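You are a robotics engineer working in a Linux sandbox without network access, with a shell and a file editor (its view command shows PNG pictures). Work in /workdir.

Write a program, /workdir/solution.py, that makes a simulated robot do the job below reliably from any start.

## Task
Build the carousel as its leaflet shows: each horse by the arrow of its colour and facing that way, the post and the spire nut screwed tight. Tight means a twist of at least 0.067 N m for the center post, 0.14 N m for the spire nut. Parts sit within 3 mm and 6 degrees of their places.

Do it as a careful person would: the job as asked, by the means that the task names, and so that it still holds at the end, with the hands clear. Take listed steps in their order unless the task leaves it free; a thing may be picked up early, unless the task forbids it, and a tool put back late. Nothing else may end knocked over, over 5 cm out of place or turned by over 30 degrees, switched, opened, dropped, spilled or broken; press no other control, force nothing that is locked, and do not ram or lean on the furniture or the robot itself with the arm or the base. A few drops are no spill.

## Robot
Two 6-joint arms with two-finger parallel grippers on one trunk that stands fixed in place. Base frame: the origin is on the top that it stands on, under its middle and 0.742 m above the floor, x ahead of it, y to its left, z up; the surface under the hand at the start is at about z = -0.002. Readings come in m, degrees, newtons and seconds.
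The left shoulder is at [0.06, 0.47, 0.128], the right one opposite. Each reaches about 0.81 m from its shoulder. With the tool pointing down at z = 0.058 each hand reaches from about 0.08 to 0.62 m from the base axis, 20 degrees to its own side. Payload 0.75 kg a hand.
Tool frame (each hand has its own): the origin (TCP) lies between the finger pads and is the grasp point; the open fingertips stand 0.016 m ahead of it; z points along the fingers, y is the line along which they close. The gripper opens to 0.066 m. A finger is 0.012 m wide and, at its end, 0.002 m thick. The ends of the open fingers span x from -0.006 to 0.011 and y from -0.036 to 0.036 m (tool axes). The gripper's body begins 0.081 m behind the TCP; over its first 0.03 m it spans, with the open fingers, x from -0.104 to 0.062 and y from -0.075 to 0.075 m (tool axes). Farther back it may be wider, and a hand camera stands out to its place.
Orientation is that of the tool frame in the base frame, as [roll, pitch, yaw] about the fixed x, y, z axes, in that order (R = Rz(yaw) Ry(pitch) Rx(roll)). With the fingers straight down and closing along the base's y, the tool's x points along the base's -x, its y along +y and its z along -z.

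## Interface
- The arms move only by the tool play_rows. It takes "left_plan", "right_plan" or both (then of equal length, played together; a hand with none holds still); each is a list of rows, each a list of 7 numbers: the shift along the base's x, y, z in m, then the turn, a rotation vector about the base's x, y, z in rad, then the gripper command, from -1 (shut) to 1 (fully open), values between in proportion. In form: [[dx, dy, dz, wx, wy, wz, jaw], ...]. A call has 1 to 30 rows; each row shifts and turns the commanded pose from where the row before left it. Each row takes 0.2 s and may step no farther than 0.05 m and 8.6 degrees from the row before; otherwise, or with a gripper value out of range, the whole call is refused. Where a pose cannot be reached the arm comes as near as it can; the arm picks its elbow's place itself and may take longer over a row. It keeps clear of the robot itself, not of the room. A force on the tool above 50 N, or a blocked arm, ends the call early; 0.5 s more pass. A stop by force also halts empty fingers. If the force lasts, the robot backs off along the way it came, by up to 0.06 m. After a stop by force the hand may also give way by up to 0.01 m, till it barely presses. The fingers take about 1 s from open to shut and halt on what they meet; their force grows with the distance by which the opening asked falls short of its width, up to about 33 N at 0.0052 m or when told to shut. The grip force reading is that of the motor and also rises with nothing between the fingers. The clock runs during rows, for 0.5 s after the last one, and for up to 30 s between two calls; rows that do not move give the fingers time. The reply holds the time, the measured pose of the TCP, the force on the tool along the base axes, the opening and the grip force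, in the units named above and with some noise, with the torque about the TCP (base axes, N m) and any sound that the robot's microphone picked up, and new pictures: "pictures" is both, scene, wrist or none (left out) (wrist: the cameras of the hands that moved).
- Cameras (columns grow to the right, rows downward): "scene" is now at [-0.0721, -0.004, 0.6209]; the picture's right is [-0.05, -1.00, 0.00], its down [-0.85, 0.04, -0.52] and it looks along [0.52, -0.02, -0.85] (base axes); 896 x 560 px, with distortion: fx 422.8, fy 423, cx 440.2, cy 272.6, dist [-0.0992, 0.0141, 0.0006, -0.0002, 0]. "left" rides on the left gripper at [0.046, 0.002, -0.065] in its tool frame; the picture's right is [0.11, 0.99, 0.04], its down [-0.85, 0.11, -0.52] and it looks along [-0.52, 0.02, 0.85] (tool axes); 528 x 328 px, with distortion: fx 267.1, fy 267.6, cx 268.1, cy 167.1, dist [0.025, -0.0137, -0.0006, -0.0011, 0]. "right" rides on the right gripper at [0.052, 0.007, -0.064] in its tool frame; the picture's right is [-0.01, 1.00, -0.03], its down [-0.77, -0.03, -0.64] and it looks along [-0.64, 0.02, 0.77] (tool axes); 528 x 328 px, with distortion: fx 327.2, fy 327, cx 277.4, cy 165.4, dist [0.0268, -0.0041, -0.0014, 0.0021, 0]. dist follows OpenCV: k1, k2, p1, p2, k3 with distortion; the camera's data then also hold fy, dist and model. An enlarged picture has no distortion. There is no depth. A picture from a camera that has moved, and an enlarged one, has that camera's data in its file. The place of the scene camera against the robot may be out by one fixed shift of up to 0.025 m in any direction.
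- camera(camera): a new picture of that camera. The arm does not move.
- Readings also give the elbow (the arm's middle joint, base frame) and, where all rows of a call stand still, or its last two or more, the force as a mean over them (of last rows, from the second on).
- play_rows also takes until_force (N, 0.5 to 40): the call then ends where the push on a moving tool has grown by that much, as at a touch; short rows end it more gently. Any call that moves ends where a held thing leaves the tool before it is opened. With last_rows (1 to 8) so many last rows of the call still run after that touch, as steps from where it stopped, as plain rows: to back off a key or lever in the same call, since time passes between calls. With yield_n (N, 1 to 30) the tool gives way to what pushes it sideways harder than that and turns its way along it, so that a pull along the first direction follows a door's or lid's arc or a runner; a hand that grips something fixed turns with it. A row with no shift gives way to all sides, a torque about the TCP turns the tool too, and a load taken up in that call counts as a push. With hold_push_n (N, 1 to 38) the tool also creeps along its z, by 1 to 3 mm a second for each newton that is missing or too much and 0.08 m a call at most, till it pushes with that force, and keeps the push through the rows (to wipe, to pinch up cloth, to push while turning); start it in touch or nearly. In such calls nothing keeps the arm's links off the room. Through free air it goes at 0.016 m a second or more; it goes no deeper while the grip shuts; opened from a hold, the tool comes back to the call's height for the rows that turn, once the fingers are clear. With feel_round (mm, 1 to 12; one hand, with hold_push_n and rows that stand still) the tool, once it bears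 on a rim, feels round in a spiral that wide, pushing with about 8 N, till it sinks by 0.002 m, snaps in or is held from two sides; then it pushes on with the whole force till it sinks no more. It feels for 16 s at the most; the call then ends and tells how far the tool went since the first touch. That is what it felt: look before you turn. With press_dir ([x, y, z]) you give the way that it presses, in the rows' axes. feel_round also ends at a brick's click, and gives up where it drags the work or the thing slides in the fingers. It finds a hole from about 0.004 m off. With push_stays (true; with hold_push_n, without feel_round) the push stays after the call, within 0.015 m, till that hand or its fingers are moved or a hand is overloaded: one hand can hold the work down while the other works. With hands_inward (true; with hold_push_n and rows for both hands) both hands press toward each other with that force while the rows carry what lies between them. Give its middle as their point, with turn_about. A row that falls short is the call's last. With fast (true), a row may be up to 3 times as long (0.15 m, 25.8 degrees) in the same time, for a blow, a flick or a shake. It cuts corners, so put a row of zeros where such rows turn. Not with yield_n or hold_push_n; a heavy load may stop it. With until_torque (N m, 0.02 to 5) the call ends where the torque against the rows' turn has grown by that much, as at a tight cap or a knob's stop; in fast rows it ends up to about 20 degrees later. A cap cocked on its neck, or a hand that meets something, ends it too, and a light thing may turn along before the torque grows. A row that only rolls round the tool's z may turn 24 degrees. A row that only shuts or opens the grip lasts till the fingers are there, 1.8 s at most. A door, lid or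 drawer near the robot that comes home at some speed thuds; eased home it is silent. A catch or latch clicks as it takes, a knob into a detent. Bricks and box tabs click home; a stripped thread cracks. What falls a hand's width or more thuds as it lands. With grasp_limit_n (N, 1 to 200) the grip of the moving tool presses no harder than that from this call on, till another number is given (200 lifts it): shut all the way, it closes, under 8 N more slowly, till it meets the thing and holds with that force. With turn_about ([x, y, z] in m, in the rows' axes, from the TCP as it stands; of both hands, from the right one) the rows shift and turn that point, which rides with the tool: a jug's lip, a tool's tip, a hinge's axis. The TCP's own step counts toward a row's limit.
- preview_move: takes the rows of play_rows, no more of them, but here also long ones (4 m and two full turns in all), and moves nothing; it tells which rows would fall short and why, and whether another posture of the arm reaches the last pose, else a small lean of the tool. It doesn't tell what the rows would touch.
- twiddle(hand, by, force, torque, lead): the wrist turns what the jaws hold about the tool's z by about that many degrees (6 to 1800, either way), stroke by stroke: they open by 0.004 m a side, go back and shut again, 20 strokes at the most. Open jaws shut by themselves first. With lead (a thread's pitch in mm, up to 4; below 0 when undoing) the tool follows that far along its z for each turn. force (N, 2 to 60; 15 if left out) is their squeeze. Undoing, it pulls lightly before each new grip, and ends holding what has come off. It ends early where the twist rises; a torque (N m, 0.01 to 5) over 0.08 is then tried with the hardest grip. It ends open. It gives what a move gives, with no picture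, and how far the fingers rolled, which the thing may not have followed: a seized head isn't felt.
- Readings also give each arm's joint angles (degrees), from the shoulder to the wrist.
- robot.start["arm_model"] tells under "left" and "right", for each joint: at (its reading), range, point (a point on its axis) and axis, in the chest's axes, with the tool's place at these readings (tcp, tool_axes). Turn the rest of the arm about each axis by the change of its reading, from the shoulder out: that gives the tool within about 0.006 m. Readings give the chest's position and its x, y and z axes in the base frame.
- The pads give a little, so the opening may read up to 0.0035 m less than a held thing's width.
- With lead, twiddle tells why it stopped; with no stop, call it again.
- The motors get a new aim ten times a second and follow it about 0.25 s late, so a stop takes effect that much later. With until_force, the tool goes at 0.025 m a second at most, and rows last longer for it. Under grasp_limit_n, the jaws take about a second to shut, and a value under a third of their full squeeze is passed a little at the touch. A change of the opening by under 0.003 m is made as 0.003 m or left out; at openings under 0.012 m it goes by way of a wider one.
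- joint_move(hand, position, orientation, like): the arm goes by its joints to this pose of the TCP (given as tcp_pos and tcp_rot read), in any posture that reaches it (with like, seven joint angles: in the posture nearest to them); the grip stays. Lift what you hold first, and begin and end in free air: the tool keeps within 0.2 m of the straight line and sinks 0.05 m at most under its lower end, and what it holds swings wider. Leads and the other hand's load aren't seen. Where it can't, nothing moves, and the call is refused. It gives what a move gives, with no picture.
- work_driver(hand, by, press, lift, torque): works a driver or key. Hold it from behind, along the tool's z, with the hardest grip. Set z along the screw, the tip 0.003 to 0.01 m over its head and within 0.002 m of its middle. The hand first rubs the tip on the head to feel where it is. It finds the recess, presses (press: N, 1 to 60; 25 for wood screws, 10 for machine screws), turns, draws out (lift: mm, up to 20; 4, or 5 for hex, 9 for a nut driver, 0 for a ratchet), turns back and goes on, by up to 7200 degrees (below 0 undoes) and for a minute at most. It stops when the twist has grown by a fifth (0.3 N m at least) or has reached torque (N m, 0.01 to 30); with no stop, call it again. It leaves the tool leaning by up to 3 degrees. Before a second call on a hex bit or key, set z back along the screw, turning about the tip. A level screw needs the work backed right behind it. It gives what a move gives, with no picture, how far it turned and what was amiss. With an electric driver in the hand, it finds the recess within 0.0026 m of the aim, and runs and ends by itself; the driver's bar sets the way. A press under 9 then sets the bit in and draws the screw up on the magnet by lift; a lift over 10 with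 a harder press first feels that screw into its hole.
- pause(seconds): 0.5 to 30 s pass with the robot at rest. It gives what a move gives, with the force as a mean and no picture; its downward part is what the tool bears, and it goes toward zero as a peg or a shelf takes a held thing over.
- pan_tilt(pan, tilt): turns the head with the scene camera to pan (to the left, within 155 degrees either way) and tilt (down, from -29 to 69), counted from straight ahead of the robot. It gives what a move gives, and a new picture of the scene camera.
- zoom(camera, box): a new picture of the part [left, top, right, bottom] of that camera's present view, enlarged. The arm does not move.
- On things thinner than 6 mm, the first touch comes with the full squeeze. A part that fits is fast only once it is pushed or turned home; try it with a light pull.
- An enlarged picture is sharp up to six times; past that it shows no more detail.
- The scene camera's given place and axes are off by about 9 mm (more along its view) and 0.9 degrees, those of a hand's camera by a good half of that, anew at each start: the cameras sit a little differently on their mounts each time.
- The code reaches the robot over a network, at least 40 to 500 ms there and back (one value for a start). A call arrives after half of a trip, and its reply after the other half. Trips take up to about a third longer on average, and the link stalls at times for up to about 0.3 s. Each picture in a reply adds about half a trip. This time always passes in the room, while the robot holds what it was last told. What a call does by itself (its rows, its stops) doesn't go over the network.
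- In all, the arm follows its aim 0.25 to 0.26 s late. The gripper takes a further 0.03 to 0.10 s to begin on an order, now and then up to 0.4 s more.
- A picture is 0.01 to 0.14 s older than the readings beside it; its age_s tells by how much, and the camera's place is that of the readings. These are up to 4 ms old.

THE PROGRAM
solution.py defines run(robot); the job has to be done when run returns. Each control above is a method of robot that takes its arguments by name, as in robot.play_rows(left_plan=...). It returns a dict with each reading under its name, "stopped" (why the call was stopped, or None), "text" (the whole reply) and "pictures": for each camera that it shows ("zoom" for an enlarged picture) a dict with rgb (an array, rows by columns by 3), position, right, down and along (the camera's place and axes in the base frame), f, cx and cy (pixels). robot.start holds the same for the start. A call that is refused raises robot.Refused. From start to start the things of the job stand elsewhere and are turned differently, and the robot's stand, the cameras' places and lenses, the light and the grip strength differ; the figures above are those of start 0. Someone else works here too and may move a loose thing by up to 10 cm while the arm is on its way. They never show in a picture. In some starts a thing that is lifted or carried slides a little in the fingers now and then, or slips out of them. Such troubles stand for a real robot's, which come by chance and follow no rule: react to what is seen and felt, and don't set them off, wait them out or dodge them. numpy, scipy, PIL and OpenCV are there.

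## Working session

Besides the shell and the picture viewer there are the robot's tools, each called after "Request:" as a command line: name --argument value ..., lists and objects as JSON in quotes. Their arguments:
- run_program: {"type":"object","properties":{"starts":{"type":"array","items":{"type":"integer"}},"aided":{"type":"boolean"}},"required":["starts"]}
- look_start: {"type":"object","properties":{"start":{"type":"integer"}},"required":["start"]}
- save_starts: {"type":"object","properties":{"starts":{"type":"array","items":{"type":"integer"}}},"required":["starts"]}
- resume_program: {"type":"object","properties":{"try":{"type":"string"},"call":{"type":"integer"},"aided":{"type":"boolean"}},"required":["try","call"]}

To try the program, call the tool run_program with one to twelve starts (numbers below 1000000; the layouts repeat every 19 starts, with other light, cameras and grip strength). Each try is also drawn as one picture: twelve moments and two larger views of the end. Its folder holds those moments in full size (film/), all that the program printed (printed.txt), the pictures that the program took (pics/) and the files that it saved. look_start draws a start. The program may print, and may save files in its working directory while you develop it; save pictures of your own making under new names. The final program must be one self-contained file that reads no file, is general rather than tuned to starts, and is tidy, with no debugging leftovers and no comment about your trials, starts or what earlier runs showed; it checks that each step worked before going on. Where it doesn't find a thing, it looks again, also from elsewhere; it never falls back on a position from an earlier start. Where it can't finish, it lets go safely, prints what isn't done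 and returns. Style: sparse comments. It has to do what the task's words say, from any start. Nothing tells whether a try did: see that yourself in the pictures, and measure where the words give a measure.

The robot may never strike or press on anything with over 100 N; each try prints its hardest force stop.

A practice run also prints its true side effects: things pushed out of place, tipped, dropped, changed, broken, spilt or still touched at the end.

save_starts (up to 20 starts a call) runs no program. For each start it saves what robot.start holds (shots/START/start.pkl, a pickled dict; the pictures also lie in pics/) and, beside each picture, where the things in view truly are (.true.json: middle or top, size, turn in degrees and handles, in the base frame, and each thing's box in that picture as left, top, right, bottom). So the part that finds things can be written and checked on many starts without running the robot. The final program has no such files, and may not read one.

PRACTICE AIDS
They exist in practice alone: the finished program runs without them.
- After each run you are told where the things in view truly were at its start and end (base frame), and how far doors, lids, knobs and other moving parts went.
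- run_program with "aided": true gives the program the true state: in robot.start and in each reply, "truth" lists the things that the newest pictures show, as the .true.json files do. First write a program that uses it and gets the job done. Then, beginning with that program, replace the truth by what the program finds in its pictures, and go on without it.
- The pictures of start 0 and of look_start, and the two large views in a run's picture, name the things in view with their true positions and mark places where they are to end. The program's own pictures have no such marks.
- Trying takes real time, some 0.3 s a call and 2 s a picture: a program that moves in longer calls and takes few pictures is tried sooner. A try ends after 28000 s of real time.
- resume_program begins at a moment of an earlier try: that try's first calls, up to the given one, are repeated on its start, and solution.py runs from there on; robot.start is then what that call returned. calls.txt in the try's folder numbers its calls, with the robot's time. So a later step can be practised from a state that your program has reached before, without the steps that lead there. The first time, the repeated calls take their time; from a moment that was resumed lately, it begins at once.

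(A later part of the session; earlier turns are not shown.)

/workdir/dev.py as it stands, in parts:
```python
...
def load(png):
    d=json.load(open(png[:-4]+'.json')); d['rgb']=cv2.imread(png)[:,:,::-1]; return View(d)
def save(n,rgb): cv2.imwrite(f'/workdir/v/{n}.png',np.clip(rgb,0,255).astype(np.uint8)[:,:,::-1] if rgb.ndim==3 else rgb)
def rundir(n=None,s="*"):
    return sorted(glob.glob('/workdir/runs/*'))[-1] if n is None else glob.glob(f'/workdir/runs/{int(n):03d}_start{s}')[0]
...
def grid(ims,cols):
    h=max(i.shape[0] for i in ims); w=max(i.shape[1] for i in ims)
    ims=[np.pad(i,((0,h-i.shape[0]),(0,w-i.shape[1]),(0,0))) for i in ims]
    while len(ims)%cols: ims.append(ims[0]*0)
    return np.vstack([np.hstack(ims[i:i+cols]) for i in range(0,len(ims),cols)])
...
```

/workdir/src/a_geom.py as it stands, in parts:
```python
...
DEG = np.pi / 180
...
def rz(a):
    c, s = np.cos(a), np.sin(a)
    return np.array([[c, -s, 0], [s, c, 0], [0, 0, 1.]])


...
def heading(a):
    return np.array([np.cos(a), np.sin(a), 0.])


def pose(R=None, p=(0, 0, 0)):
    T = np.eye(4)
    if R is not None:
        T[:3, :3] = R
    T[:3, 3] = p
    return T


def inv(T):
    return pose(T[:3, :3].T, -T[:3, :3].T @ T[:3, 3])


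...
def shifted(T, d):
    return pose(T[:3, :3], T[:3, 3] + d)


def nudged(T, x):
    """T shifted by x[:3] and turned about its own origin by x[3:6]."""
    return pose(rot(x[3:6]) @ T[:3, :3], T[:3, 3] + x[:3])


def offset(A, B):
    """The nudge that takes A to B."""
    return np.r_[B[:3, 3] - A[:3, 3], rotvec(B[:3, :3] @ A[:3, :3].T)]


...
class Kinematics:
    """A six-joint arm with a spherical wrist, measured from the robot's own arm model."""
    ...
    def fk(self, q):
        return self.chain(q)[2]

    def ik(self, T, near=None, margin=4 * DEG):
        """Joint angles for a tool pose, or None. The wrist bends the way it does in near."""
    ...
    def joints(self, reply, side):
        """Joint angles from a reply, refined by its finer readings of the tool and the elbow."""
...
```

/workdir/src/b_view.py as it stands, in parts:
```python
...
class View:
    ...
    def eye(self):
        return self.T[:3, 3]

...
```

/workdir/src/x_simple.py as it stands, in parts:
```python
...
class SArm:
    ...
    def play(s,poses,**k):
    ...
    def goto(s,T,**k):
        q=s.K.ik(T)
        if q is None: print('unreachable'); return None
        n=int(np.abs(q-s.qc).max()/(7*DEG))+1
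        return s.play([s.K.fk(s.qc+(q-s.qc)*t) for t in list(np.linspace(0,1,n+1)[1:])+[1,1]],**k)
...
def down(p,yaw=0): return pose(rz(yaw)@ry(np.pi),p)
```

```bash
cd /workdir; cat >> dev.py <<'E'
def plot(series,w=560,h=330,title=''):
    im=np.full((h,w,3),255,np.uint8); A=np.vstack([np.c_[x,y] for x,y in series]); lo,hi=A.min(0),A.max(0)+1e-9
    for k,(x,y) in enumerate(series):
        p=((np.c_[x,y]-lo)/(hi-lo)*[w-20,-(h-40)]+[10,h-15]).astype(np.int32); c=[(0,0,255),(255,0,0),(0,150,0),(200,0,200),(0,150,150),(150,150,0)][k%6]
        cv2.polylines(im,[p],False,c,1,cv2.LINE_AA)
        for a in p: cv2.circle(im,tuple(map(int,a)),2,c,-1)
    cv2.putText(im,'%s x %.2f..%.2f y %.2f..%.2f'%(title,lo[0],hi[0],lo[1],hi[1]),(5,15),0,.45,(0,0,0))
    return im
E
cat > t.py <<'E'
from dev import *
ims=[]
for s in (3,10):
    LOG=pickle.load(open(rundir(6,s)+'/log.pkl','rb'))
    K=Kinematics(pickle.load(open('shots/0/start.pkl','rb')),'left')
    for j in range(5):
        D=[l for l in LOG if l[0]==j]; qc=np.array([l[1] for l in D])/DEG; q=np.array([l[2] for l in D])/DEG
        tau=[]
        for l in D:
            T=K.fk(l[2]); J=np.array([offset(T,K.fk(l[2]+1e-6*e))/1e-6 for e in np.eye(6)])
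            tau.append(J@np.r_[l[3]['left_force'],l[3]['left_torque']])
        tau=np.array(tau); c=np.polyfit((qc-q)[:,j],tau[:,j],1)
        print(s,j,'Nm/deg',c,np.std(np.polyval(c,(qc-q)[:,j])-tau[:,j]).round(3),'lag',(qc-q)[:,j].min().round(2),(qc-q)[:,j].max().round(2),'others',np.ptp(q,axis=0))
        i=np.arange(len(q)); ims.append(plot([(i,qc[:,j]),(i,q[:,j])],title=f'{s} j{j}',w=400,h=330))
save('a',grid(ims,5))
E
python3 t.py
```

```text
3 0 Nm/deg [-1.8   0.78] 0.27 lag 0.2 0.66 others [0.79 0.57 1.19 0.24 0.29 0.44]
3 1 Nm/deg [-0.55 -0.47] 1.666 lag -3.14 -0.31 others [0.17 0.61 0.56 0.28 0.69 0.1 ]
3 2 Nm/deg [-0.95  2.46] 3.849 lag 0.82 2.16 others [0.14 0.96 2.44 0.29 0.96 0.12]
3 3 Nm/deg [-0.49 -0.52] 0.104 lag -1.42 -0.55 others [0.07 0.03 0.39 0.67 0.34 0.06]
3 4 Nm/deg [-3.19 -4.44] 1.181 lag -2.01 -1.06 others [0.04 0.02 0.18 0.19 0.93 0.02]
10 0 Nm/deg [-2.05  0.84] 0.267 lag 0.17 0.63 others [0.53 0.64 1.16 0.19 0.52 0.31]
10 1 Nm/deg [-1.07 -0.41] 1.657 lag -2.05 0.61 others [0.13 0.46 0.76 0.4  0.79 0.32]
10 2 Nm/deg [-8.61  2.02] 2.989 lag -0.49 0.57 others [0.1  0.55 1.8  0.24 0.36 0.05]
10 3 Nm/deg [-0.25 -0.22] 0.133 lag -1.35 -0.77 others [0.14 0.09 0.29 0.95 0.45 0.11]
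10 4 Nm/deg [-5.81 -1.66] 1.512 lag -0.87 0.02 others [0.03 0.02 0.21 0.23 1.   0.05]
```

View /workdir/v/a.png

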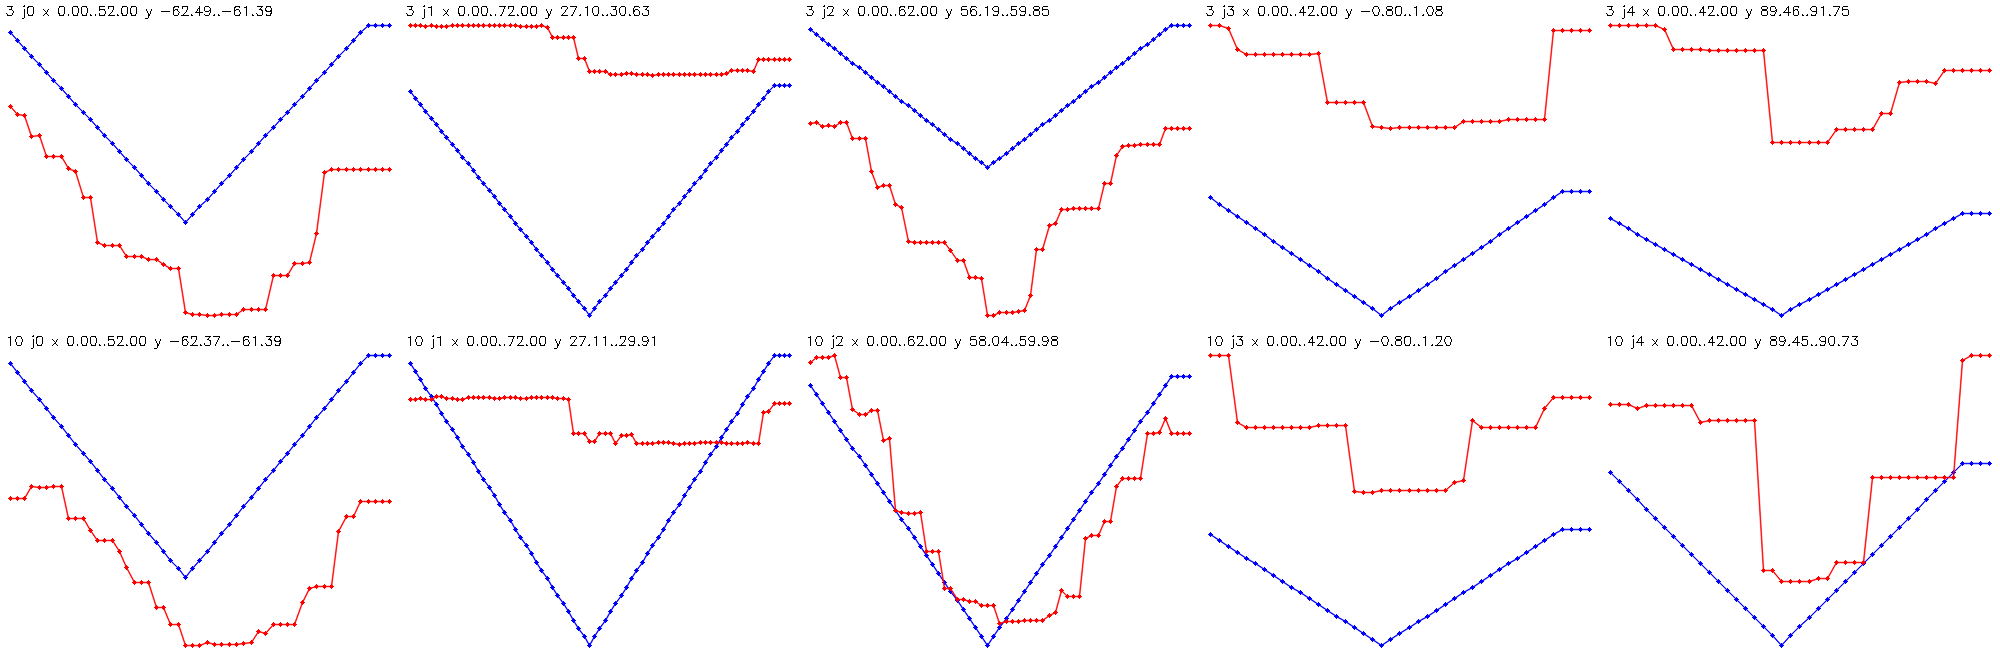

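```bash
cd /workdir; cat > t.py <<'E'
from dev import *
LOG=pickle.load(open(rundir(6,10)+'/log.pkl','rb'))
K=Kinematics(pickle.load(open('shots/0/start.pkl','rb')),'left')
for i,l in enumerate(LOG):
    if i<28 or 232<i<256:
        T=K.fk(l[2]); J=np.array([offset(T,K.fk(l[2]+1e-6*e))/1e-6 for e in np.eye(6)])
        print(i,l[0],l[2]/DEG,-J@np.r_[l[3]['left_force'],l[3]['left_torque']],(offset(K.fk(l[1]),T)*np.r_[[1e3]*3,[1/DEG]*3]).round(1))
E
python3 t.py | sed 's/  */ /g'
```

```text
0 0 [ -61.87 28.93 61.22 1.03 90.4 -118.84] [-0.56 -2.96 -6.98 -0.11 -4.8 -0.02] [-3.1 5. 1.4 1. -0.6 -0.3]
1 0 [ -61.87 28.94 61.2 1.03 90.42 -118.84] [-0.18 -2.86 -7.04 0.04 -4.92 -0.03] [-2.9 5.1 1.4 1. -0.6 -0.3]
2 0 [ -61.87 28.94 61.2 1.03 90.42 -118.84] [-0.34 -2.25 -6.66 -0.02 -4.96 -0.05] [-2.6 5.2 1.4 1. -0.6 -0.2]
3 0 [ -61.83 29.2 60.79 0.97 90.46 -118.81] [-0.22 -2.89 -7.06 0.05 -4.75 0. ] [-1.6 4.2 1.3 0.9 -0.6 -0.2]
4 0 [ -61.84 29.2 60.79 0.97 90.45 -118.82] [-0.03 -3.01 -7.08 0.11 -4.71 -0.01] [-1.4 4.2 1.3 0.8 -0.6 -0.2]
5 0 [ -61.84 29.2 60.79 0.97 90.45 -118.82] [-0.33 -2.77 -6.78 -0.05 -4.56 -0.03] [-1.1 4.4 1.3 0.8 -0.6 -0.1]
6 0 [ -61.83 29.22 60.69 0.95 90.42 -118.81] [-0.35 -2.57 -6.74 -0.02 -4.57 -0.07] [-0.7 4.1 1.6 0.7 -0.7 -0.1]
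7 0 [ -61.83 29.22 60.69 0.95 90.42 -118.81] [-0.29 -2.54 -6.68 0.04 -4.53 -0.01] [-0.5 4.2 1.6 0.7 -0.7 -0.1]
8 0 [ -61.94 29.18 60.72 1. 90.36 -118.92] [-0.62 -1.47 -4.78 -0.18 -3.56 -0.03] [-0.9 3.9 1.8 0.7 -0.8 -0. ]
9 0 [ -61.94 29.18 60.72 1. 90.36 -118.92] [-0.49 -1.82 -5.26 -0.08 -3.77 0. ] [-0.6 4. 1.8 0.7 -0.8 -0. ]
10 0 [ -61.94 29.18 60.72 1. 90.36 -118.92] [-0.42 -1.98 -5.27 -0.08 -3.72 -0.06] [-0.4 4.1 1.8 0.7 -0.8 0. ]
11 0 [ -61.98 29.19 60.71 0.98 90.35 -118.94] [-0.22 -1.81 -5.15 -0. -3.66 -0.03] [-0.6 4. 1.8 0.7 -0.7 0. ]
12 0 [ -62.01 29.19 60.71 0.95 90.35 -119. ] [ 0.15 -1.34 -5. 0.18 -3.81 -0.03] [-0.7 3.9 1.8 0.7 -0.7 0.1]
13 0 [ -62.01 29.19 60.71 0.95 90.35 -119. ] [-0.68 -2.13 -5.54 -0.17 -3.9 -0.05] [-0.5 4.1 1.8 0.7 -0.7 0.1]
14 0 [ -62.01 29.19 60.71 0.95 90.35 -119. ] [-0.29 -1.79 -5.32 -0.02 -3.86 -0.03] [-0.2 4.2 1.8 0.7 -0.7 0.1]
15 0 [ -62.05 29.19 60.69 0.92 90.38 -119.02] [-0.68 -1.37 -5.17 -0.19 -3.95 -0.04] [-0.4 4.2 1.8 0.7 -0.7 0.2]
16 0 [ -62.1 29.28 60.58 1.01 90.48 -119.05] [-0.13 -1.88 -5.39 0.06 -3.91 -0.03] [-0.2 4.1 1.7 0.8 -0.7 0.2]
17 0 [ -62.16 29.27 60.57 0.98 90.48 -119.12] [-0.31 -1.5 -5.05 -0.01 -3.78 -0.01] [-0.4 3.9 1.8 0.7 -0.7 0.2]
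18 0 [ -62.16 29.27 60.57 0.98 90.48 -119.12] [-0.07 -1.89 -5.39 0.1 -3.88 -0.03] [-0.2 4.1 1.8 0.7 -0.7 0.2]
19 0 [ -62.16 29.27 60.57 0.98 90.48 -119.12] [-0.09 -1.57 -5.16 0.08 -3.86 -0.01] [ 0. 4.2 1.8 0.7 -0.7 0.3]
20 0 [ -62.24 29.55 60.12 1.09 90.85 -119.06] [-0.89 -2.71 -7.01 -0.21 -4.68 0.01] [ 0.1 3.7 1.8 1. -0.7 0.2]
21 0 [ -62.24 29.55 60.12 1.09 90.85 -119.06] [-0.8 -2.98 -6.88 -0.11 -4.4 0.09] [ 0.4 3.9 1.8 1. -0.7 0.2]
22 0 [ -62.3 29.54 60.09 1.05 90.87 -119.04] [-0.05 0.32 -1.71 0.1 -1.81 0.05] [ 0. 3.7 2. 0.9 -0.7 0.2]
23 0 [ -62.3 29.54 60.09 1.05 90.87 -119.04] [-0.45 -0.76 -3.69 -0.04 -2.94 0.05] [ 0.3 3.8 2. 0.9 -0.7 0.2]
24 0 [ -62.37 29.54 60.09 1. 90.86 -119.03] [-0.44 0.07 -1.29 -0.08 -1.34 0.03] [-0.1 3.5 2. 0.9 -0.7 0.1]
25 0 [ -62.37 29.54 60.09 1. 90.86 -119.03] [-0.56 -1.14 -3.76 -0.08 -2.8 0.02] [-0.4 3.4 2. 0.9 -0.7 0.1]
26 0 [ -62.37 29.54 60.09 1. 90.86 -119.03] [-0.37 -1.3 -3.92 -0.03 -2.84 0.03] [-0.6 3.3 2. 0.9 -0.7 0.1]
27 0 [ -62.36 29.56 60.13 1.01 90.83 -119.02] [-0.36 -2.24 -6.16 0.03 -4.28 0.05] [-0.7 3.2 1.6 0.9 -0.7 0. ]
233 4 [ -61.79 29.92 59.96 0.91 90.51 -119.14] [-0.07 2.74 4.03 0.04 1.96 -0.03] [-1. 1.2 -0.7 0.8 -0.6 0.1]
234 4 [ -61.79 29.92 59.96 0.91 90.51 -119.14] [-0.23 2.18 3.63 -0.04 1.9 0.02] [-1.1 1.4 -0.7 0.9 -0.6 0.1]
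235 4 [ -61.79 29.91 59.98 0.91 90.49 -119.14] [0.23 1.51 1.53 0.14 0.45 0.03] [-1.2 1.5 -0.7 0.9 -0.5 0.1]
236 4 [ -61.78 29.91 59.99 0.91 90.51 -119.14] [-0.19 -0.53 -2.06 0.02 -1.56 0.02] [-1.2 1.7 -0.7 1. -0.5 0.1]
237 4 [ -61.78 29.91 59.99 0.91 90.51 -119.14] [-0.31 -0.64 -2.16 0. -1.59 0.05] [-1.3 1.8 -0.7 1. -0.5 0.1]
238 4 [ -61.78 29.91 59.99 0.91 90.51 -119.14] [ 0.03 -0.84 -2.39 0.13 -1.71 0.04] [-1.4 2. -0.7 1. -0.5 0.1]
239 4 [ -61.78 29.91 59.99 0.91 90.51 -119.14] [-0.24 -0.91 -2.56 0.03 -1.81 0.03] [-1.4 2.1 -0.7 1.1 -0.5 0.1]
240 4 [ -61.78 29.91 59.99 0.91 90.51 -119.14] [-0.21 -1.25 -2.64 0.07 -1.68 0.03] [-1.5 2.2 -0.7 1.1 -0.4 0.1]
241 4 [ -61.78 29.91 59.99 0.91 90.51 -119.14] [-0.15 -0.5 -2.27 0.04 -1.8 0.01] [-1.6 2.3 -0.7 1.1 -0.4 0.1]
242 4 [ -61.79 29.91 59.97 1.03 90.43 -119.14] [-0.17 1.1 1.09 0.03 0.17 -0.02] [-1.1 2.4 -0.6 1.1 -0.5 0.1]
243 4 [ -61.79 29.91 59.98 1.03 90.44 -119.09] [-0.4 -1.25 -3.82 -0.04 -2.84 -0.01] [-1.3 2.5 -0.6 1.2 -0.5 0. ]
244 4 [ -61.79 29.91 59.98 1.03 90.44 -119.09] [-0.14 -1.59 -4.05 0.05 -2.86 -0.02] [-1.4 2.6 -0.6 1.2 -0.5 0. ]
245 4 [ -61.79 29.91 59.98 1.03 90.44 -119.09] [-0.42 -1.47 -4.1 -0.05 -2.97 -0. ] [-1.4 2.7 -0.6 1.3 -0.5 0. ]
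246 4 [ -61.79 29.91 59.98 1.03 90.44 -119.09] [-0.09 -1.56 -4.19 0.04 -3. -0. ] [-1.5 2.8 -0.6 1.3 -0.5 0. ]
247 4 [ -61.79 29.91 59.98 1.03 90.44 -119.09] [-0.06 -1.78 -4.12 0.1 -2.8 0.01] [-1.6 3. -0.6 1.3 -0.4 0. ]
248 4 [ -61.79 29.91 59.98 1.03 90.44 -119.09] [ 0.16 -1.08 -3.82 0.16 -2.93 -0.02] [-1.6 3.1 -0.6 1.4 -0.4 0. ]
249 4 [ -61.78 29.92 60.01 1.03 89.78 -119.09] [ 0.19 2.43 4.14 0.05 2.22 -0.01] [-0.6 1.4 -1. 0.9 -0.7 0. ]
250 4 [ -61.78 29.92 60.01 1.03 89.78 -119.09] [-0.15 2.14 4.03 -0.12 2.29 0. ] [-0.6 1.5 -1. 0.9 -0.7 0. ]
251 4 [ -61.78 29.93 60.02 1.05 89.73 -119.09] [ 0.2 3.07 4.62 0.07 2.32 -0.01] [-0.6 1.5 -1.1 0.9 -0.7 0. ]
252 4 [ -61.78 29.93 60.02 1.05 89.73 -119.09] [-0.12 3.02 4.35 -0.09 2.07 0.02] [-0.5 1.4 -1.1 0.9 -0.7 0. ]
253 4 [ -61.78 29.93 60.02 1.05 89.73 -119.09] [ 0.16 3.05 4.55 -0.01 2.24 0.03] [-0.4 1.3 -1.1 0.8 -0.7 0. ]
254 4 [ -61.78 29.93 60.02 1.05 89.73 -119.09] [ 0.25 2.7 4.39 0.04 2.3 -0.06] [-0.4 1.1 -1.1 0.8 -0.8 0. ]
255 4 [ -61.78 29.92 60.03 1.06 89.74 -119.09] [ 0.14 2.59 4.35 -0.01 2.34 0.01] [-0.3 1.1 -1.1 0.8 -0.8 0. ]
```

```bash
cd /workdir; cat > e.py <<'E'
def run(robot):
    L=SArm(robot,'left')
    T0=down([.3,.03,.16],1.0)
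    L.goto(T0); q0=L.qc.copy()
    def go(tag,Ts):
        r=L.play(Ts); LOG.append((tag,L.qc.copy(),L.q.copy(),r))
    for i in range(8): go('still',[T0])
    for i in range(12): go('tinyroll',[T0@pose(rz((i%2)*.002))])
    for i in range(12): go('roll',[T0@pose(rz((i%2)*.03))])
    for i in range(10): go('updown',[shifted(T0,Z*h) for h in (.01,.02,.02,.015,.01,.005,0,0)])
    b=np.array([.35,1.7,.8,.5,.5,.4])*DEG
    for i in range(10): go('dither1',[L.K.fk(q0+b*a*(-1)**k) for k,a in enumerate(np.linspace(2.5,0,14))])
    for i in range(10): go('dither2',[L.K.fk(q0+b*a*(-1)**k) for k,a in enumerate(np.linspace(1.5,0,12)) for _ in range(2)])
    for i in range(24): go('x.2',[shifted(T0,X*.0002*i)])
    for i in range(20):
        q1=L.K.ik(shifted(T0,Y*.0003*i)); go('dith y.3',[L.K.fk(q1+b*a*(-1)**k) for k,a in enumerate(np.linspace(2.,0,12))])
    pickle.dump(LOG,open('log.pkl','wb'))
E
cat src/a_geom.py src/b_view.py src/x_simple.py e.py > solution.py
cat > t.py <<'E'
from dev import *
LOG=pickle.load(open(rundir()+'/log.pkl','rb'))
K=Kinematics(pickle.load(open('shots/0/start.pkl','rb')),'left')
for i,l in enumerate(LOG):
    T=K.fk(l[2])
    print(l[0],(l[2]-l[1])[:5]/DEG,(offset(K.fk(l[1]),T)[:3]*1e3).round(1),np.round(l[3]['left_force']).astype(int))
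E
```

```text
(no output)
```

Request:
run_program --starts '[10]' --aided true

```text
start 10: the program ran to its end; ended at 272 s after 107 calls; force stops 0; side effects: none; picture: runs/007_start10/film.png
truly, at the start (base frame, m): carousel base middle [0.277, -0.019, 0.029], turned -91.0 degrees; white carousel horse middle [0.18, 0.231, 0.049], turned -7.0 degrees; blue carousel horse middle [0.197, 0.359, 0.049], turned -7.0 degrees; yellow carousel horse middle [0.175, 0.188, 0.049], turned -7.0 degrees; black carousel horse middle [0.186, 0.274, 0.049], turned -14.0 degrees; pink carousel horse middle [0.192, 0.317, 0.049], turned -7.0 degrees; green carousel horse middle [0.169, 0.146, 0.049], turned -7.0 degrees; mirror drum middle [0.427, 0.409, 0.045], turned -136.0 degrees; ceiling disc middle [0.282, -0.45, 0.012], turned -107.0 degrees; striped canopy middle [0.159, -0.197, 0.017], turned -92.0 degrees; canopy collar middle [0.412, -0.021, 0.002], turned 7.0 degrees; center post middle [0.316, 0.19, 0.083], turned -71.0 degrees; spire nut middle [0.303, -0.129, 0.006], turned 121.0 degrees; post holder middle [0.316, 0.19, 0.01], turned -69.0 degrees; carousel leaflet middle [0.584, -0.053, 0.121], turned -93.0 degrees; horse holder middle [0.182, 0.253, 0.005], turned -97.0 degrees
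truly, at the end (base frame, m): carousel base middle [0.277, -0.019, 0.029], turned -91.0 degrees; white carousel horse middle [0.18, 0.231, 0.049], turned -7.0 degrees; blue carousel horse middle [0.197, 0.359, 0.049], turned -7.0 degrees; yellow carousel horse middle [0.175, 0.188, 0.049], turned -7.0 degrees; black carousel horse middle [0.186, 0.274, 0.049], turned -14.0 degrees; pink carousel horse middle [0.192, 0.317, 0.049], turned -7.0 degrees; green carousel horse middle [0.169, 0.146, 0.049], turned -7.0 degrees; mirror drum middle [0.427, 0.409, 0.045], turned -136.0 degrees; ceiling disc middle [0.282, -0.45, 0.012], turned -107.0 degrees; striped canopy middle [0.159, -0.197, 0.017], turned -92.0 degrees; canopy collar middle [0.412, -0.021, 0.002], turned 7.0 degrees; center post middle [0.316, 0.19, 0.083], turned -71.0 degrees; spire nut middle [0.303, -0.129, 0.006], turned 121.0 degrees; post holder middle [0.316, 0.19, 0.01], turned -69.0 degrees; horse holder middle [0.182, 0.253, 0.005], turned -97.0 degrees; carousel leaflet middle [0.584, -0.053, 0.121], turned -93.0 degrees
```

```bash
cd /workdir; python3 t.py | sed 's/  */ /g; s/0\././g'
```

```text
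still [-.38 -1.15 1.73 .89 .05] [-3.5 5.9 1. ] [-9 20 -7]
still [-.38 -1.15 1.73 .89 .05] [-3.5 5.9 1. ] [-10 20 -5]
still [-.38 -1.15 1.73 .89 .04] [-3.4 5.9 1. ] [-11 20 -6]
still [-.38 -1.15 1.73 .89 .04] [-3.4 5.9 1. ] [-10 19 -6]
still [-.38 -1.15 1.73 .89 .04] [-3.4 5.9 1. ] [-11 20 -5]
still [-.38 -1.15 1.73 .89 .04] [-3.4 5.9 1. ] [-10 19 -5]
still [-.38 -1.14 1.72 .89 .05] [-3.4 5.9 1. ] [-9 20 -5]
still [-.38 -1.14 1.72 .89 .05] [-3.4 5.9 1. ] [-10 20 -5]
tinyroll [-.38 -1.14 1.72 .89 .05] [-3.4 5.9 1. ] [-10 19 -6]
tinyroll [-.36 -1.11 1.57 .89 .01] [-2.9 5.3 1.5] [-12 20 -6]
tinyroll [-.36 -1.11 1.57 .89 .01] [-2.9 5.3 1.5] [-10 21 -7]
tinyroll [-.36 -1.11 1.57 .89 .01] [-2.9 5.3 1.5] [-11 21 -7]
tinyroll [-.36 -1.11 1.57 .89 .01] [-2.9 5.3 1.5] [-10 21 -6]
tinyroll [-.38 -.67 .89 .91 .15] [-2. 3.4 1.2] [-11 22 -8]
tinyroll [-.38 -.53 .63 .94 .37] [-1.8 3.3 1.4] [-11 22 -8]
tinyroll [-.32 -.26 .15 .85 .57] [-1.1 2.4 1.5] [-11 23 -8]
tinyroll [-.32 -.25 .15 .85 .57] [-1.1 2.4 1.4] [-9 19 -7]
tinyroll [-.32 -.24 .15 .84 .55] [-1.1 2.3 1.4] [-10 19 -6]
tinyroll [-.32 -.24 .15 .84 .55] [-1.1 2.3 1.4] [-8 16 -6]
tinyroll [-.32 -.24 .15 .84 .55] [-1.1 2.3 1.4] [-8 16 -4]
roll [-.32 -.24 .15 .84 .55] [-1.1 2.3 1.4] [-8 16 -5]
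roll [-.32 -.25 .13 .81 .52] [-1.1 2.1 1.5] [0 0 2]
roll [-.32 -.25 .15 .84 .61] [-1.2 2.5 1.4] [-7 14 -3]
roll [-.33 -.26 .15 .82 .48] [-1.1 2.1 1.5] [ 4 -7 6]
roll [-.32 -.26 .17 .83 .5 ] [-1.1 2.2 1.4] [-6 11 -3]
roll [-.33 -.26 .17 .92 .5 ] [-.9 2.3 1.4] [-5 9 -2]
roll [-.39 -.17 . .99 .7 ] [-1.2 2.3 1.5] [-2 3 1]
roll [-.35 -.23 .08 .86 .66] [-1.3 2.4 1.6] [-6 10 -3]
roll [-.4 -.16 -.02 .94 .73] [-1.4 2.1 1.5] [-2 5 1]
roll [-.4 -.16 -.01 .91 .57] [-1.2 1.6 1.5] [ 3 -3 4]
roll [-.33 -.25 .12 .83 .63] [-1.3 2.4 1.6] [-8 16 -6]
roll [-.4 -.16 -. .9 .45] [-1.1 1.3 1.4] [ 3 -5 5]
updown [-.38 -.15 -.59 1.02 .84] [-.3 1. 4.4] [ 4 -6 7]
updown [-.38 -.16 -.55 1.02 .89] [-.4 1.3 4.3] [ 3 -7 7]
updown [-.43 -.14 -.52 .99 .92] [-.9 1.2 4. ] [ 3 -8 8]
updown [-.42 -.13 -.13 1. .79] [-1.3 2. 1.9] [ 6 -10 7]
updown [-.42 -.1 -.44 .97 .89] [-1. 1.3 3.2] [ 5 -7 7]
updown [-.43 -.11 -.65 .97 .91] [-.8 .7 4.4] [ 4 -6 7]
updown [-.45 -.11 -.36 .96 .82] [-1.3 1.2 2.9] [ 5 -8 7]
updown [-.45 -.11 -.42 .96 .83] [-1.2 1. 3.2] [ 4 -8 7]
updown [-.44 -.1 -.7 .96 .96] [-.9 .6 4.6] [ 4 -7 7]
updown [-.43 -.1 -.43 .98 .82] [-1. 1.1 3.2] [ 5 -7 8]
dither1 [-.61 .98 .29 1.15 .27] [ -1.9 .7 -1. ] [-1 2 -4]
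dither1 [-.56 .83 -.01 1.14 .77] [-1.9 1.5 -7.1] [-7 14 -8]
dither1 [-.57 .71 -.13 1.22 .74] [-1.5 1.2 -5.5] [-2 4 -3]
dither1 [-.74 1.15 -.8 1.23 1.04] [-2.1 -.8 -5.9] [1 0 0]
dither1 [-.61 1.49 -.92 1.09 .99] [-1.1 -1.2 -8.2] [ 1 0 -3]
dither1 [-.76 .95 -.62 1.07 .92] [-2.8 -.9 -5.1] [ 1 -3 1]
dither1 [-.77 1.48 -.96 1.06 1.14] [-2.6 -1.5 -7.9] [ 2 -5 -1]
dither1 [-.82 1.82 -1.56 1.1 1.34] [-2.1 -3. -7.8] [-1 2 -4]
dither1 [-.88 1.85 -1.71 1.33 1.43] [-1.9 -3.1 -7.3] [ 9 -18 6]
dither1 [-.71 2.01 -1.91 1.1 1.98] [-1.7 -1.8 -7.6] [-7 14 -9]
dither2 [-.79 1.81 -1.21 1.03 1.53] [-3. -1.3 -9.4] [-5 9 -6]
dither2 [-.91 1.84 -1.7 1.24 1.64] [-2.7 -2.7 -7.2] [ 10 -18 6]
dither2 [-.98 1.85 -1.5 1.18 1.33] [-3.2 -3.4 -8.4] [ 4 -5 0]
dither2 [-.76 .91 -1.27 1.07 1.55] [-2.8 -.9 -1.3] [-7 15 -7]
dither2 [-.91 1.41 -1.11 1.36 1.23] [-2.6 -1.8 -6.5] [ 6 -10 3]
dither2 [-.8 1.5 -1.62 1.12 1.45] [-2.1 -2.6 -4.6] [ 8 -18 6]
dither2 [-.74 1.5 -1.45 1.1 1.6 ] [-2.2 -1.4 -5.5] [ 3 -4 1]
dither2 [-.95 1.55 -.93 1.27 1.29] [-3.7 -1.5 -8.6] [-3 5 -5]
dither2 [-.82 1.2 -1.27 1.19 1.34] [-2.5 -1.8 -3.8] [ 3 -4 1]
dither2 [-.78 1.22 -.91 1.14 1.47] [-3.1 -.2 -5.8] [-6 15 -8]
x.2 [-.78 1.22 -.91 1.14 1.47] [-3.1 -.2 -5.8] [-7 15 -8]
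x.2 [-.8 1.2 -.87 1.14 1.45] [-3.3 -.2 -5.8] [-7 14 -8]
x.2 [-.82 1.17 -.83 1.14 1.43] [-3.5 -.2 -5.8] [-6 14 -8]
x.2 [-.84 1.15 -.84 1.16 1.42] [-3.6 -.3 -5.6] [-8 14 -9]
x.2 [-.86 1.13 -.82 1.15 1.4 ] [-3.8 -.4 -5.5] [ 0 0 -2]
x.2 [-.88 1.11 -.78 1.15 1.38] [-4. -.4 -5.5] [-5 8 -6]
x.2 [-.9 1.08 -.74 1.15 1.37] [-4.2 -.4 -5.5] [-5 9 -6]
x.2 [-.92 1.06 -.7 1.15 1.35] [-4.4 -.4 -5.5] [-4 8 -5]
x.2 [-.94 1.03 -.66 1.15 1.34] [-4.6 -.4 -5.5] [-4 8 -6]
x.2 [-.96 1. -.64 1.15 1.34] [-4.8 -.4 -5.3] [-8 16 -9]
x.2 [-.98 .98 -.6 1.15 1.32] [-5. -.4 -5.3] [-8 14 -9]
x.2 [-1. .95 -.56 1.15 1.31] [-5.2 -.4 -5.3] [-8 15 -9]
x.2 [-1.02 .93 -.52 1.15 1.29] [-5.4 -.4 -5.3] [-8 14 -8]
x.2 [-1. .9 -.77 1.15 1.43] [-5.1 -.6 -3.8] [-11 16 -8]
x.2 [-.88 .94 -.77 1.09 1.46] [-4.4 -.2 -4.1] [-6 11 -5]
x.2 [-.89 .91 -.72 1.11 1.45] [-4.5 -.1 -4.1] [-7 14 -7]
x.2 [-.91 .89 -.68 1.11 1.43] [-4.7 -.1 -4.1] [-8 14 -7]
x.2 [-.89 .87 -.87 1.13 1.44] [-4.1 -.5 -3. ] [-10 18 -9]
x.2 [-.91 .84 -.85 1.14 1.41] [-4.2 -.6 -2.9] [-9 15 -7]
x.2 [-.93 .82 -.81 1.14 1.4 ] [-4.4 -.6 -2.9] [-9 15 -8]
x.2 [-.95 .8 -.77 1.14 1.38] [-4.6 -.6 -2.9] [-9 15 -8]
x.2 [-.97 .77 -.72 1.14 1.36] [-4.8 -.6 -2.9] [-9 16 -8]
x.2 [-.99 .75 -.68 1.14 1.35] [-5. -.6 -2.9] [-9 15 -9]
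x.2 [-1.01 .72 -.64 1.14 1.33] [-5.2 -.6 -2.9] [-9 16 -8]
dith y.3 [-.77 .93 -.46 1.04 1.04] [-3.4 -.1 -5.6] [-1 0 -2]
dith y.3 [-.81 1.14 -.73 1.19 1.16] [-3. -.6 -6.1] [ 4 -10 2]
dith y.3 [-.77 1.84 -1.33 1.11 1.67] [-2.6 -1.1 -9.1] [-4 6 -6]
dith y.3 [-.83 1.39 -1.42 1.28 1.79] [-2.7 -.8 -4.6] [-8 16 -8]
dith y.3 [-.65 1.54 -1.77 1.18 1.86] [-1.2 -1.1 -4.1] [ 2 -3 0]
dith y.3 [-.88 1.63 -1.4 1.33 1.79] [-2.9 -1. -6.8] [-7 13 -8]
dith y.3 [-.7 1.61 -2.09 1.27 1.87] [-.7 -2.2 -3.1] [ 4 -8 5]
dith y.3 [-.81 1.61 -1.89 1.28 1.73] [-1.7 -2.5 -4.1] [ 4 -9 2]
dith y.3 [-.8 1.5 -1.32 1.24 1.6 ] [-2.4 -1.1 -6.1] [-1 3 -4]
dith y.3 [-.82 1.56 -1.43 1.22 1.51] [-2.3 -1.9 -6.1] [ 4 -8 2]
dith y.3 [-.88 1.8 -1.72 1.35 1.74] [-2.2 -2.2 -6.6] [ 2 -4 -1]
dith y.3 [-.75 1.41 -1.14 1.22 1.68] [-2.5 -.1 -6.2] [-6 15 -8]
dith y.3 [-.77 1.41 -1.58 1.15 1.69] [-2.2 -1.7 -3.9] [-1 2 -2]
dith y.3 [-.64 1.25 -1.08 1.16 1.51] [-1.7 -. -5.1] [-3 7 -5]
dith y.3 [-.93 1.31 -1.24 1.17 1.26] [-3.2 -2.5 -4.8] [ 7 -13 5]
dith y.3 [-.74 1.15 -1.29 1.21 1.4 ] [-1.8 -1.3 -3.2] [ 4 -7 3]
dith y.3 [-.68 1.44 -1.21 1.14 1.43] [-1.7 -1. -6.1] [ 8 -17 6]
dith y.3 [-.53 1.38 -1.14 1.26 1.46] [-.3 .2 -6. ] [-6 14 -8]
dith y.3 [-.63 1.37 -1.28 1.09 1.5 ] [-1.5 -.8 -5.1] [-1 1 -2]
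dith y.3 [-.47 1.17 -1.27 1.19 1.56] [-.1 .3 -3.4] [ 3 -4 2]
```

```bash
cd /workdir; cat > t.py <<'E'
from dev import *
s=pickle.load(open('shots/0/start.pkl','rb'))
K=Kinematics(s,'left')
log=pickle.load(open('runs/003_start0/log.pkl','rb'))
q=K.joints(s,'left'); C=K.fk(q); Lg=[];F=[]
for i,(rows,k,r) in enumerate(log):
    for w in rows: C=nudged(C,np.array(w[:6],float))
    q=K.joints(r,'left'); Lg.append((K.ik(C)-q)/DEG); F.append(r['left_force']+r['left_torque'])
Lg=np.array(Lg);F=np.array(F)
T=K.fk(q); J=np.array([offset(T,K.fk(q+1e-6*e))/1e-6 for e in np.eye(6)])
A=np.linalg.lstsq(np.diff(Lg,axis=0),np.diff(F,axis=0),rcond=None)[0]
print(A,(np.diff(Lg,axis=0)@A-np.diff(F,axis=0)).std(0)); print(J); print(-np.linalg.pinv(J[:,:3]).T); print(-np.linalg.inv(J).T)
i=np.arange(len(F))
rad=heading(q[0]); tan=np.cross(Z,rad)
save('a',grid([plot([(i,Lg[:,0]),(i,-F[:,:3]@tan/5),(i,Lg[:,3]),(i,F[:,3:]@rad*2)],900,title='waist, Ftan, roll, Trad'),plot([(i,Lg[:,1]),(i,Lg[:,2]),(i,F[:,2]/10)],900,title='sh, el, Fz'),plot([(i,Lg[:,4]),(i,F[:,:3]@rad/40),(i,-F[:,3:]@tan)],900,title='wrist, Frad,Ttan'),plot([(i,Lg[:,5]),(i,F[:,5]*4)],900,title='rot')],2))
E
python3 t.py
```

```text
[[ -4.48   0.21  -0.08  -0.14  -0.15  -0.  ]
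 [ -6.73   8.03  -2.01  -0.06  -0.05  -0.01]
 [ 10.59 -13.76  12.93   0.22   0.16   0.  ]
 [  2.43  -8.89   4.14   0.32  -0.06   0.1 ]
 [  6.23  -7.25   3.96  -0.18  -0.16   0.03]
 [  2.86  -5.22   3.16   0.19   0.15   0.11]] [2.31 2.66 2.17 0.1  0.08 0.04]
[[ 0.33  0.26  0.    0.   -0.    1.  ]
 [ 0.06 -0.08 -0.42  0.78  0.63  0.  ]
 [-0.11  0.14 -0.29  0.78  0.63  0.  ]
 [ 0.15  0.12 -0.    0.63 -0.78  0.07]
 [-0.13  0.16  0.01  0.78  0.63 -0.  ]
 [ 0.    0.    0.   -0.03  0.03 -1.  ]]
[[-1.51 -1.22 -0.  ]
 [-0.87  1.08  1.66]
 [ 1.3  -1.62  1.03]
 [-0.71 -0.58  0.  ]
 [ 1.54 -1.92 -0.12]
 [-0.   -0.   -0.  ]]
[[-1.81 -1.46  0.    0.29 -0.36 -0.02]
 [-2.34  2.9  -0.24 -0.58 -0.47  0.  ]
 [ 3.36 -4.16  3.69  0.81  0.65 -0.  ]
 [-0.07 -0.06  0.   -0.62  0.77  0.04]
 [-1.03  1.26 -3.45 -1.01 -0.82  0.  ]
 [-1.81 -1.47  0.01  0.26 -0.31  0.99]]
```

View /workdir/v/a.png

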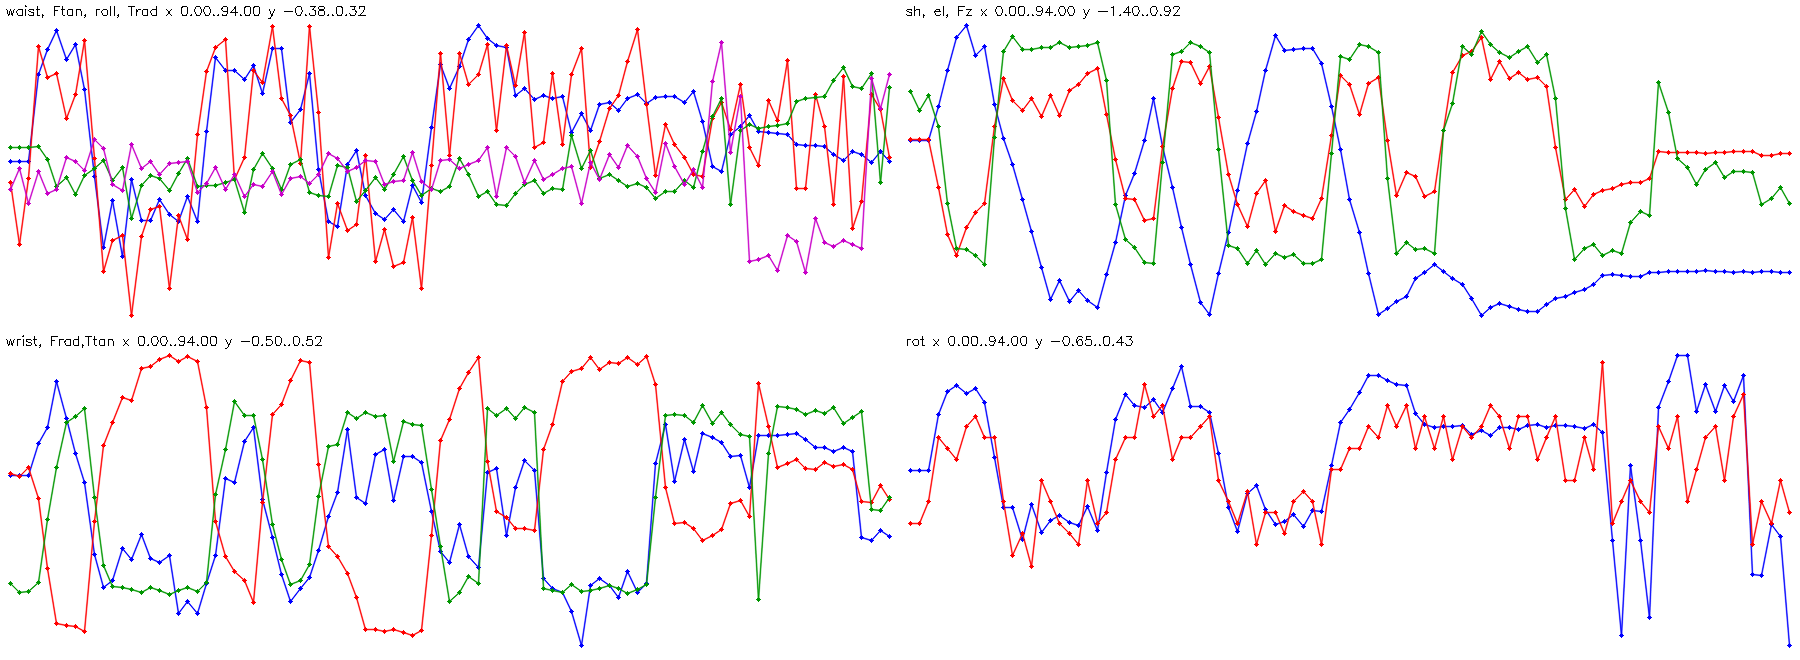

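Request:
save_starts --starts '[19,20,21,22,23,24,25,26,27,28,29,30,31,32,33,34,35,36,37,52]'

```text
shots/19: start.pkl, pics/000_scene.true.json, pics/000_right.true.json, pics/000_left.true.json
shots/20: start.pkl, pics/000_scene.true.json, pics/000_right.true.json, pics/000_left.true.json
shots/21: start.pkl, pics/000_scene.true.json, pics/000_right.true.json, pics/000_left.true.json
shots/22: start.pkl, pics/000_scene.true.json, pics/000_right.true.json, pics/000_left.true.json
shots/23: start.pkl, pics/000_scene.true.json, pics/000_right.true.json, pics/000_left.true.json
shots/24: start.pkl, pics/000_scene.true.json, pics/000_right.true.json, pics/000_left.true.json
shots/25: start.pkl, pics/000_scene.true.json, pics/000_right.true.json, pics/000_left.true.json
shots/26: start.pkl, pics/000_scene.true.json, pics/000_right.true.json, pics/000_left.true.json
shots/27: start.pkl, pics/000_scene.true.json, pics/000_right.true.json, pics/000_left.true.json
shots/28: start.pkl, pics/000_scene.true.json, pics/000_right.true.json, pics/000_left.true.json
shots/29: start.pkl, pics/000_scene.true.json, pics/000_right.true.json, pics/000_left.true.json
shots/30: start.pkl, pics/000_scene.true.json, pics/000_right.true.json, pics/000_left.true.json
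shots/31: start.pkl, pics/000_scene.true.json, pics/000_right.true.json, pics/000_left.true.json
shots/32: start.pkl, pics/000_scene.true.json, pics/000_right.true.json, pics/000_left.true.json
shots/33: start.pkl, pics/000_scene.true.json, pics/000_right.true.json, pics/000_left.true.json
shots/34: start.pkl, pics/000_scene.true.json, pics/000_right.true.json, pics/000_left.true.json
shots/35: start.pkl, pics/000_scene.true.json, pics/000_right.true.json, pics/000_left.true.json
shots/36: start.pkl, pics/000_scene.true.json, pics/000_right.true.json, pics/000_left.true.json
shots/37: start.pkl, pics/000_scene.true.json, pics/000_right.true.json, pics/000_left.true.json
shots/52: start.pkl, pics/000_scene.true.json, pics/000_right.true.json, pics/000_left.true.json
```

```bash
cd /workdir
python3 -c "
import pickle,json,numpy as np
for i in [0,19,2,21,9,28,14,33,52,15,34,11,30,12,31]:
    t=json.load(open(f'shots/{i}/pics/000_scene.true.json'))['things']
    d={o['name']:o for o in t}
    f=lambda n:'%s(%d,%d,%d)'%(n.split()[-1][:4],d[n]['centre'][0]*1000,d[n]['centre'][1]*1000,d[n]['yaw']) if n in d else '-'
    print(i,'s%.3f'%(d['carousel base']['size'][0]/.16),*[f(n) for n in ['carousel base','center post','horse holder','mirror drum','ceiling disc','striped canopy','canopy collar','spire nut','carousel leaflet']],[(o['name'],o['tilt']) for o in t if o['tilt'] not in (0,99)])
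for i in list(range(38))+[52]:
    t=json.load(open(f'shots/{i}/pics/000_scene.true.json'))['things']
    print(i,'%.2f'%(t[0]['size'][0]/.16),[int(o['yaw']) for o in t if 'carousel horse' in o['name']],[o['tilt'] for o in t if o['tilt']],end='; ')
"
```

```text
0 s1.025 base(336,9,-102) post(289,183,150) hold(170,240,-81) drum(350,308,-136) disc(325,-194,-78) cano(317,-417,33) coll(494,-195,9) nut(469,-127,145) leaf(632,-68,-80) []
19 s1.025 base(336,9,-102) post(289,183,150) hold(170,240,-81) drum(350,308,-136) disc(326,-194,-78) cano(317,-417,33) coll(494,-194,9) nut(469,-127,145) leaf(632,-68,-80) []
2 s1.000 base(257,-96,-87) post(223,105,3) hold(126,185,-92) drum(360,65,68) disc(240,-282,-73) cano(245,-526,71) coll(352,-173,111) nut(376,-122,-89) leaf(586,-43,-73) []
21 s1.000 base(257,-96,-87) post(223,105,3) - drum(360,65,68) disc(240,-282,-73) cano(245,-526,71) coll(352,-173,111) nut(376,-122,-89) leaf(586,-43,-73) []
9 s0.994 base(313,-109,-77) post(387,79,-13) hold(186,163,-110) drum(372,283,-40) disc(443,-381,-84) cano(279,-284,76) coll(405,-225,47) nut(460,18,20) leaf(620,-75,-98) []
28 s0.994 base(313,-109,-77) post(387,79,-13) hold(186,163,-110) drum(372,283,-40) disc(443,-381,-84) cano(279,-284,76) coll(405,-225,47) nut(460,18,20) leaf(620,-75,-98) []
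14 s0.975 base(174,-80,77) post(5,-136,48) hold(229,-364,85) drum(93,-223,-112) disc(236,145,78) cano(403,333,33) coll(102,212,-102) nut(76,66,6) - []
33 s0.975 base(174,-80,77) post(5,-136,48) hold(229,-364,85) drum(93,-223,-112) disc(236,145,78) cano(403,333,33) coll(102,212,-102) nut(76,66,6) - []
52 s0.975 base(174,-80,77) post(5,-136,48) hold(229,-364,85) drum(93,-223,-112) disc(236,145,78) cano(403,333,33) coll(102,212,-102) nut(76,66,6) - []
15 s1.019 base(289,-132,-65) post(253,80,-56) - drum(330,99,-129) disc(187,-325,-175) cano(218,-591,-57) coll(342,-316,80) nut(410,-319,-97) - []
34 s1.019 base(289,-132,-65) post(253,80,-56) hold(114,209,-78) drum(330,99,-129) disc(187,-325,-175) cano(218,-591,-57) coll(342,-316,80) nut(410,-319,-97) - []
11 s1.050 base(280,-94,-79) post(404,0,-179) hold(98,180,-78) drum(446,-178,52) disc(302,-522,113) cano(236,-270,66) coll(480,-305,140) nut(388,-297,81) leaf(576,60,-76) []
30 s1.050 base(280,-94,-79) post(404,0,-179) hold(98,180,-78) drum(446,-178,52) disc(302,-522,113) cano(236,-269,66) coll(480,-305,140) nut(388,-297,81) leaf(576,60,-76) []
12 s1.012 base(294,-130,-68) post(420,21,87) - drum(300,47,63) disc(314,-313,-82) cano(486,-527,-10) coll(505,-173,13) nut(445,-113,-52) - []
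31 s1.012 base(294,-130,-68) post(420,21,87) - drum(300,47,63) disc(314,-313,-82) cano(487,-527,-10) coll(505,-173,13) nut(445,-113,-52) - []
0 1.02 [9, 9, 9, 9, 9, 9] [99]; 1 1.03 [29, 29, 29, 34, 26, 29] [99]; 2 1.00 [-2, -2, -2, 2, -2, -2] [99]; 3 0.96 [-3, -5, -5, -5, -5, -5] [99]; 4 1.02 [33, 33, 33, 33, 33, 33] [99]; 5 0.99 [-9, -12, -9, -9, -9, -9] [99]; 6 0.99 [-5, -5, -5, -5, -10, -5] [99]; 7 0.99 [-2, -2, -2, -2, -2, -2] [99]; 8 1.02 [2, 6, 2, 2, 2, 2] [99]; 9 0.99 [-20, -20, -20, -21, -20, -20] [99]; 10 0.93 [-7, -7, -7, -14, -7, -7] [99]; 11 1.05 [12, 12, 12, 12, 12, 12] [99]; 12 1.01 [10, 10, 10, 10, 10, 10] [99]; 13 1.02 [2, 2, 2, 2, -4, 5] [99]; 14 0.97 [175, 175, 177, 175, 175, 173] [99]; 15 1.02 [12, 12, 12, 19, 12, 12] [99]; 16 0.92 [22, 21, 22, 22, 22, 22] [99]; 17 0.93 [-1, -1, -1, -1, -1, -1] [99]; 18 0.97 [-16, -16, -16, -16, -16, -16] [99]; 19 1.02 [9, 9, 9, 9, 9, 9] [99]; 20 1.03 [29, 29, 29, 34, 26, 29] [99]; 21 1.00 [-2, -2, -2, 2, -2, -2] [99]; 22 0.96 [-3, -5, -5, -5, -5, -5] [99]; 23 1.02 [33, 33, 33, 33, 33, 33] [99]; 24 0.99 [-9, -12, -9, -9, -9, -9] [99]; 25 0.99 [-5, -5, -5, -5, -10, -5] [99]; 26 0.99 [-2, -2, -2, -2, -2, -2] [99]; 27 1.02 [2, 6, 2, 2, 2, 2] [99]; 28 0.99 [-20, -20, -20, -21, -20, -20] [99]; 29 0.93 [-7, -7, -7, -14, -7, -7] [99]; 30 1.05 [12, 12, 12, 12, 12, 12] [99]; 31 1.01 [10, 10, 10, 10, 10, 10] [99]; 32 1.02 [2, 2, 2, 2, -4, 5] [99]; 33 0.97 [175, 175, 177, 175, 175, 173] [99]; 34 1.02 [12, 12, 12, 19, 12, 12] [99]; 35 0.92 [22, 21, 22, 22, 22, 22] [99]; 36 0.93 [-1, -1, -1, -1, -1, -1] [99]; 37 0.97 [-16, -16, -16, -16, -16, -16] [99]; 52 0.97 [175, 175, 177, 175, 175, 173] [99]; 
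```

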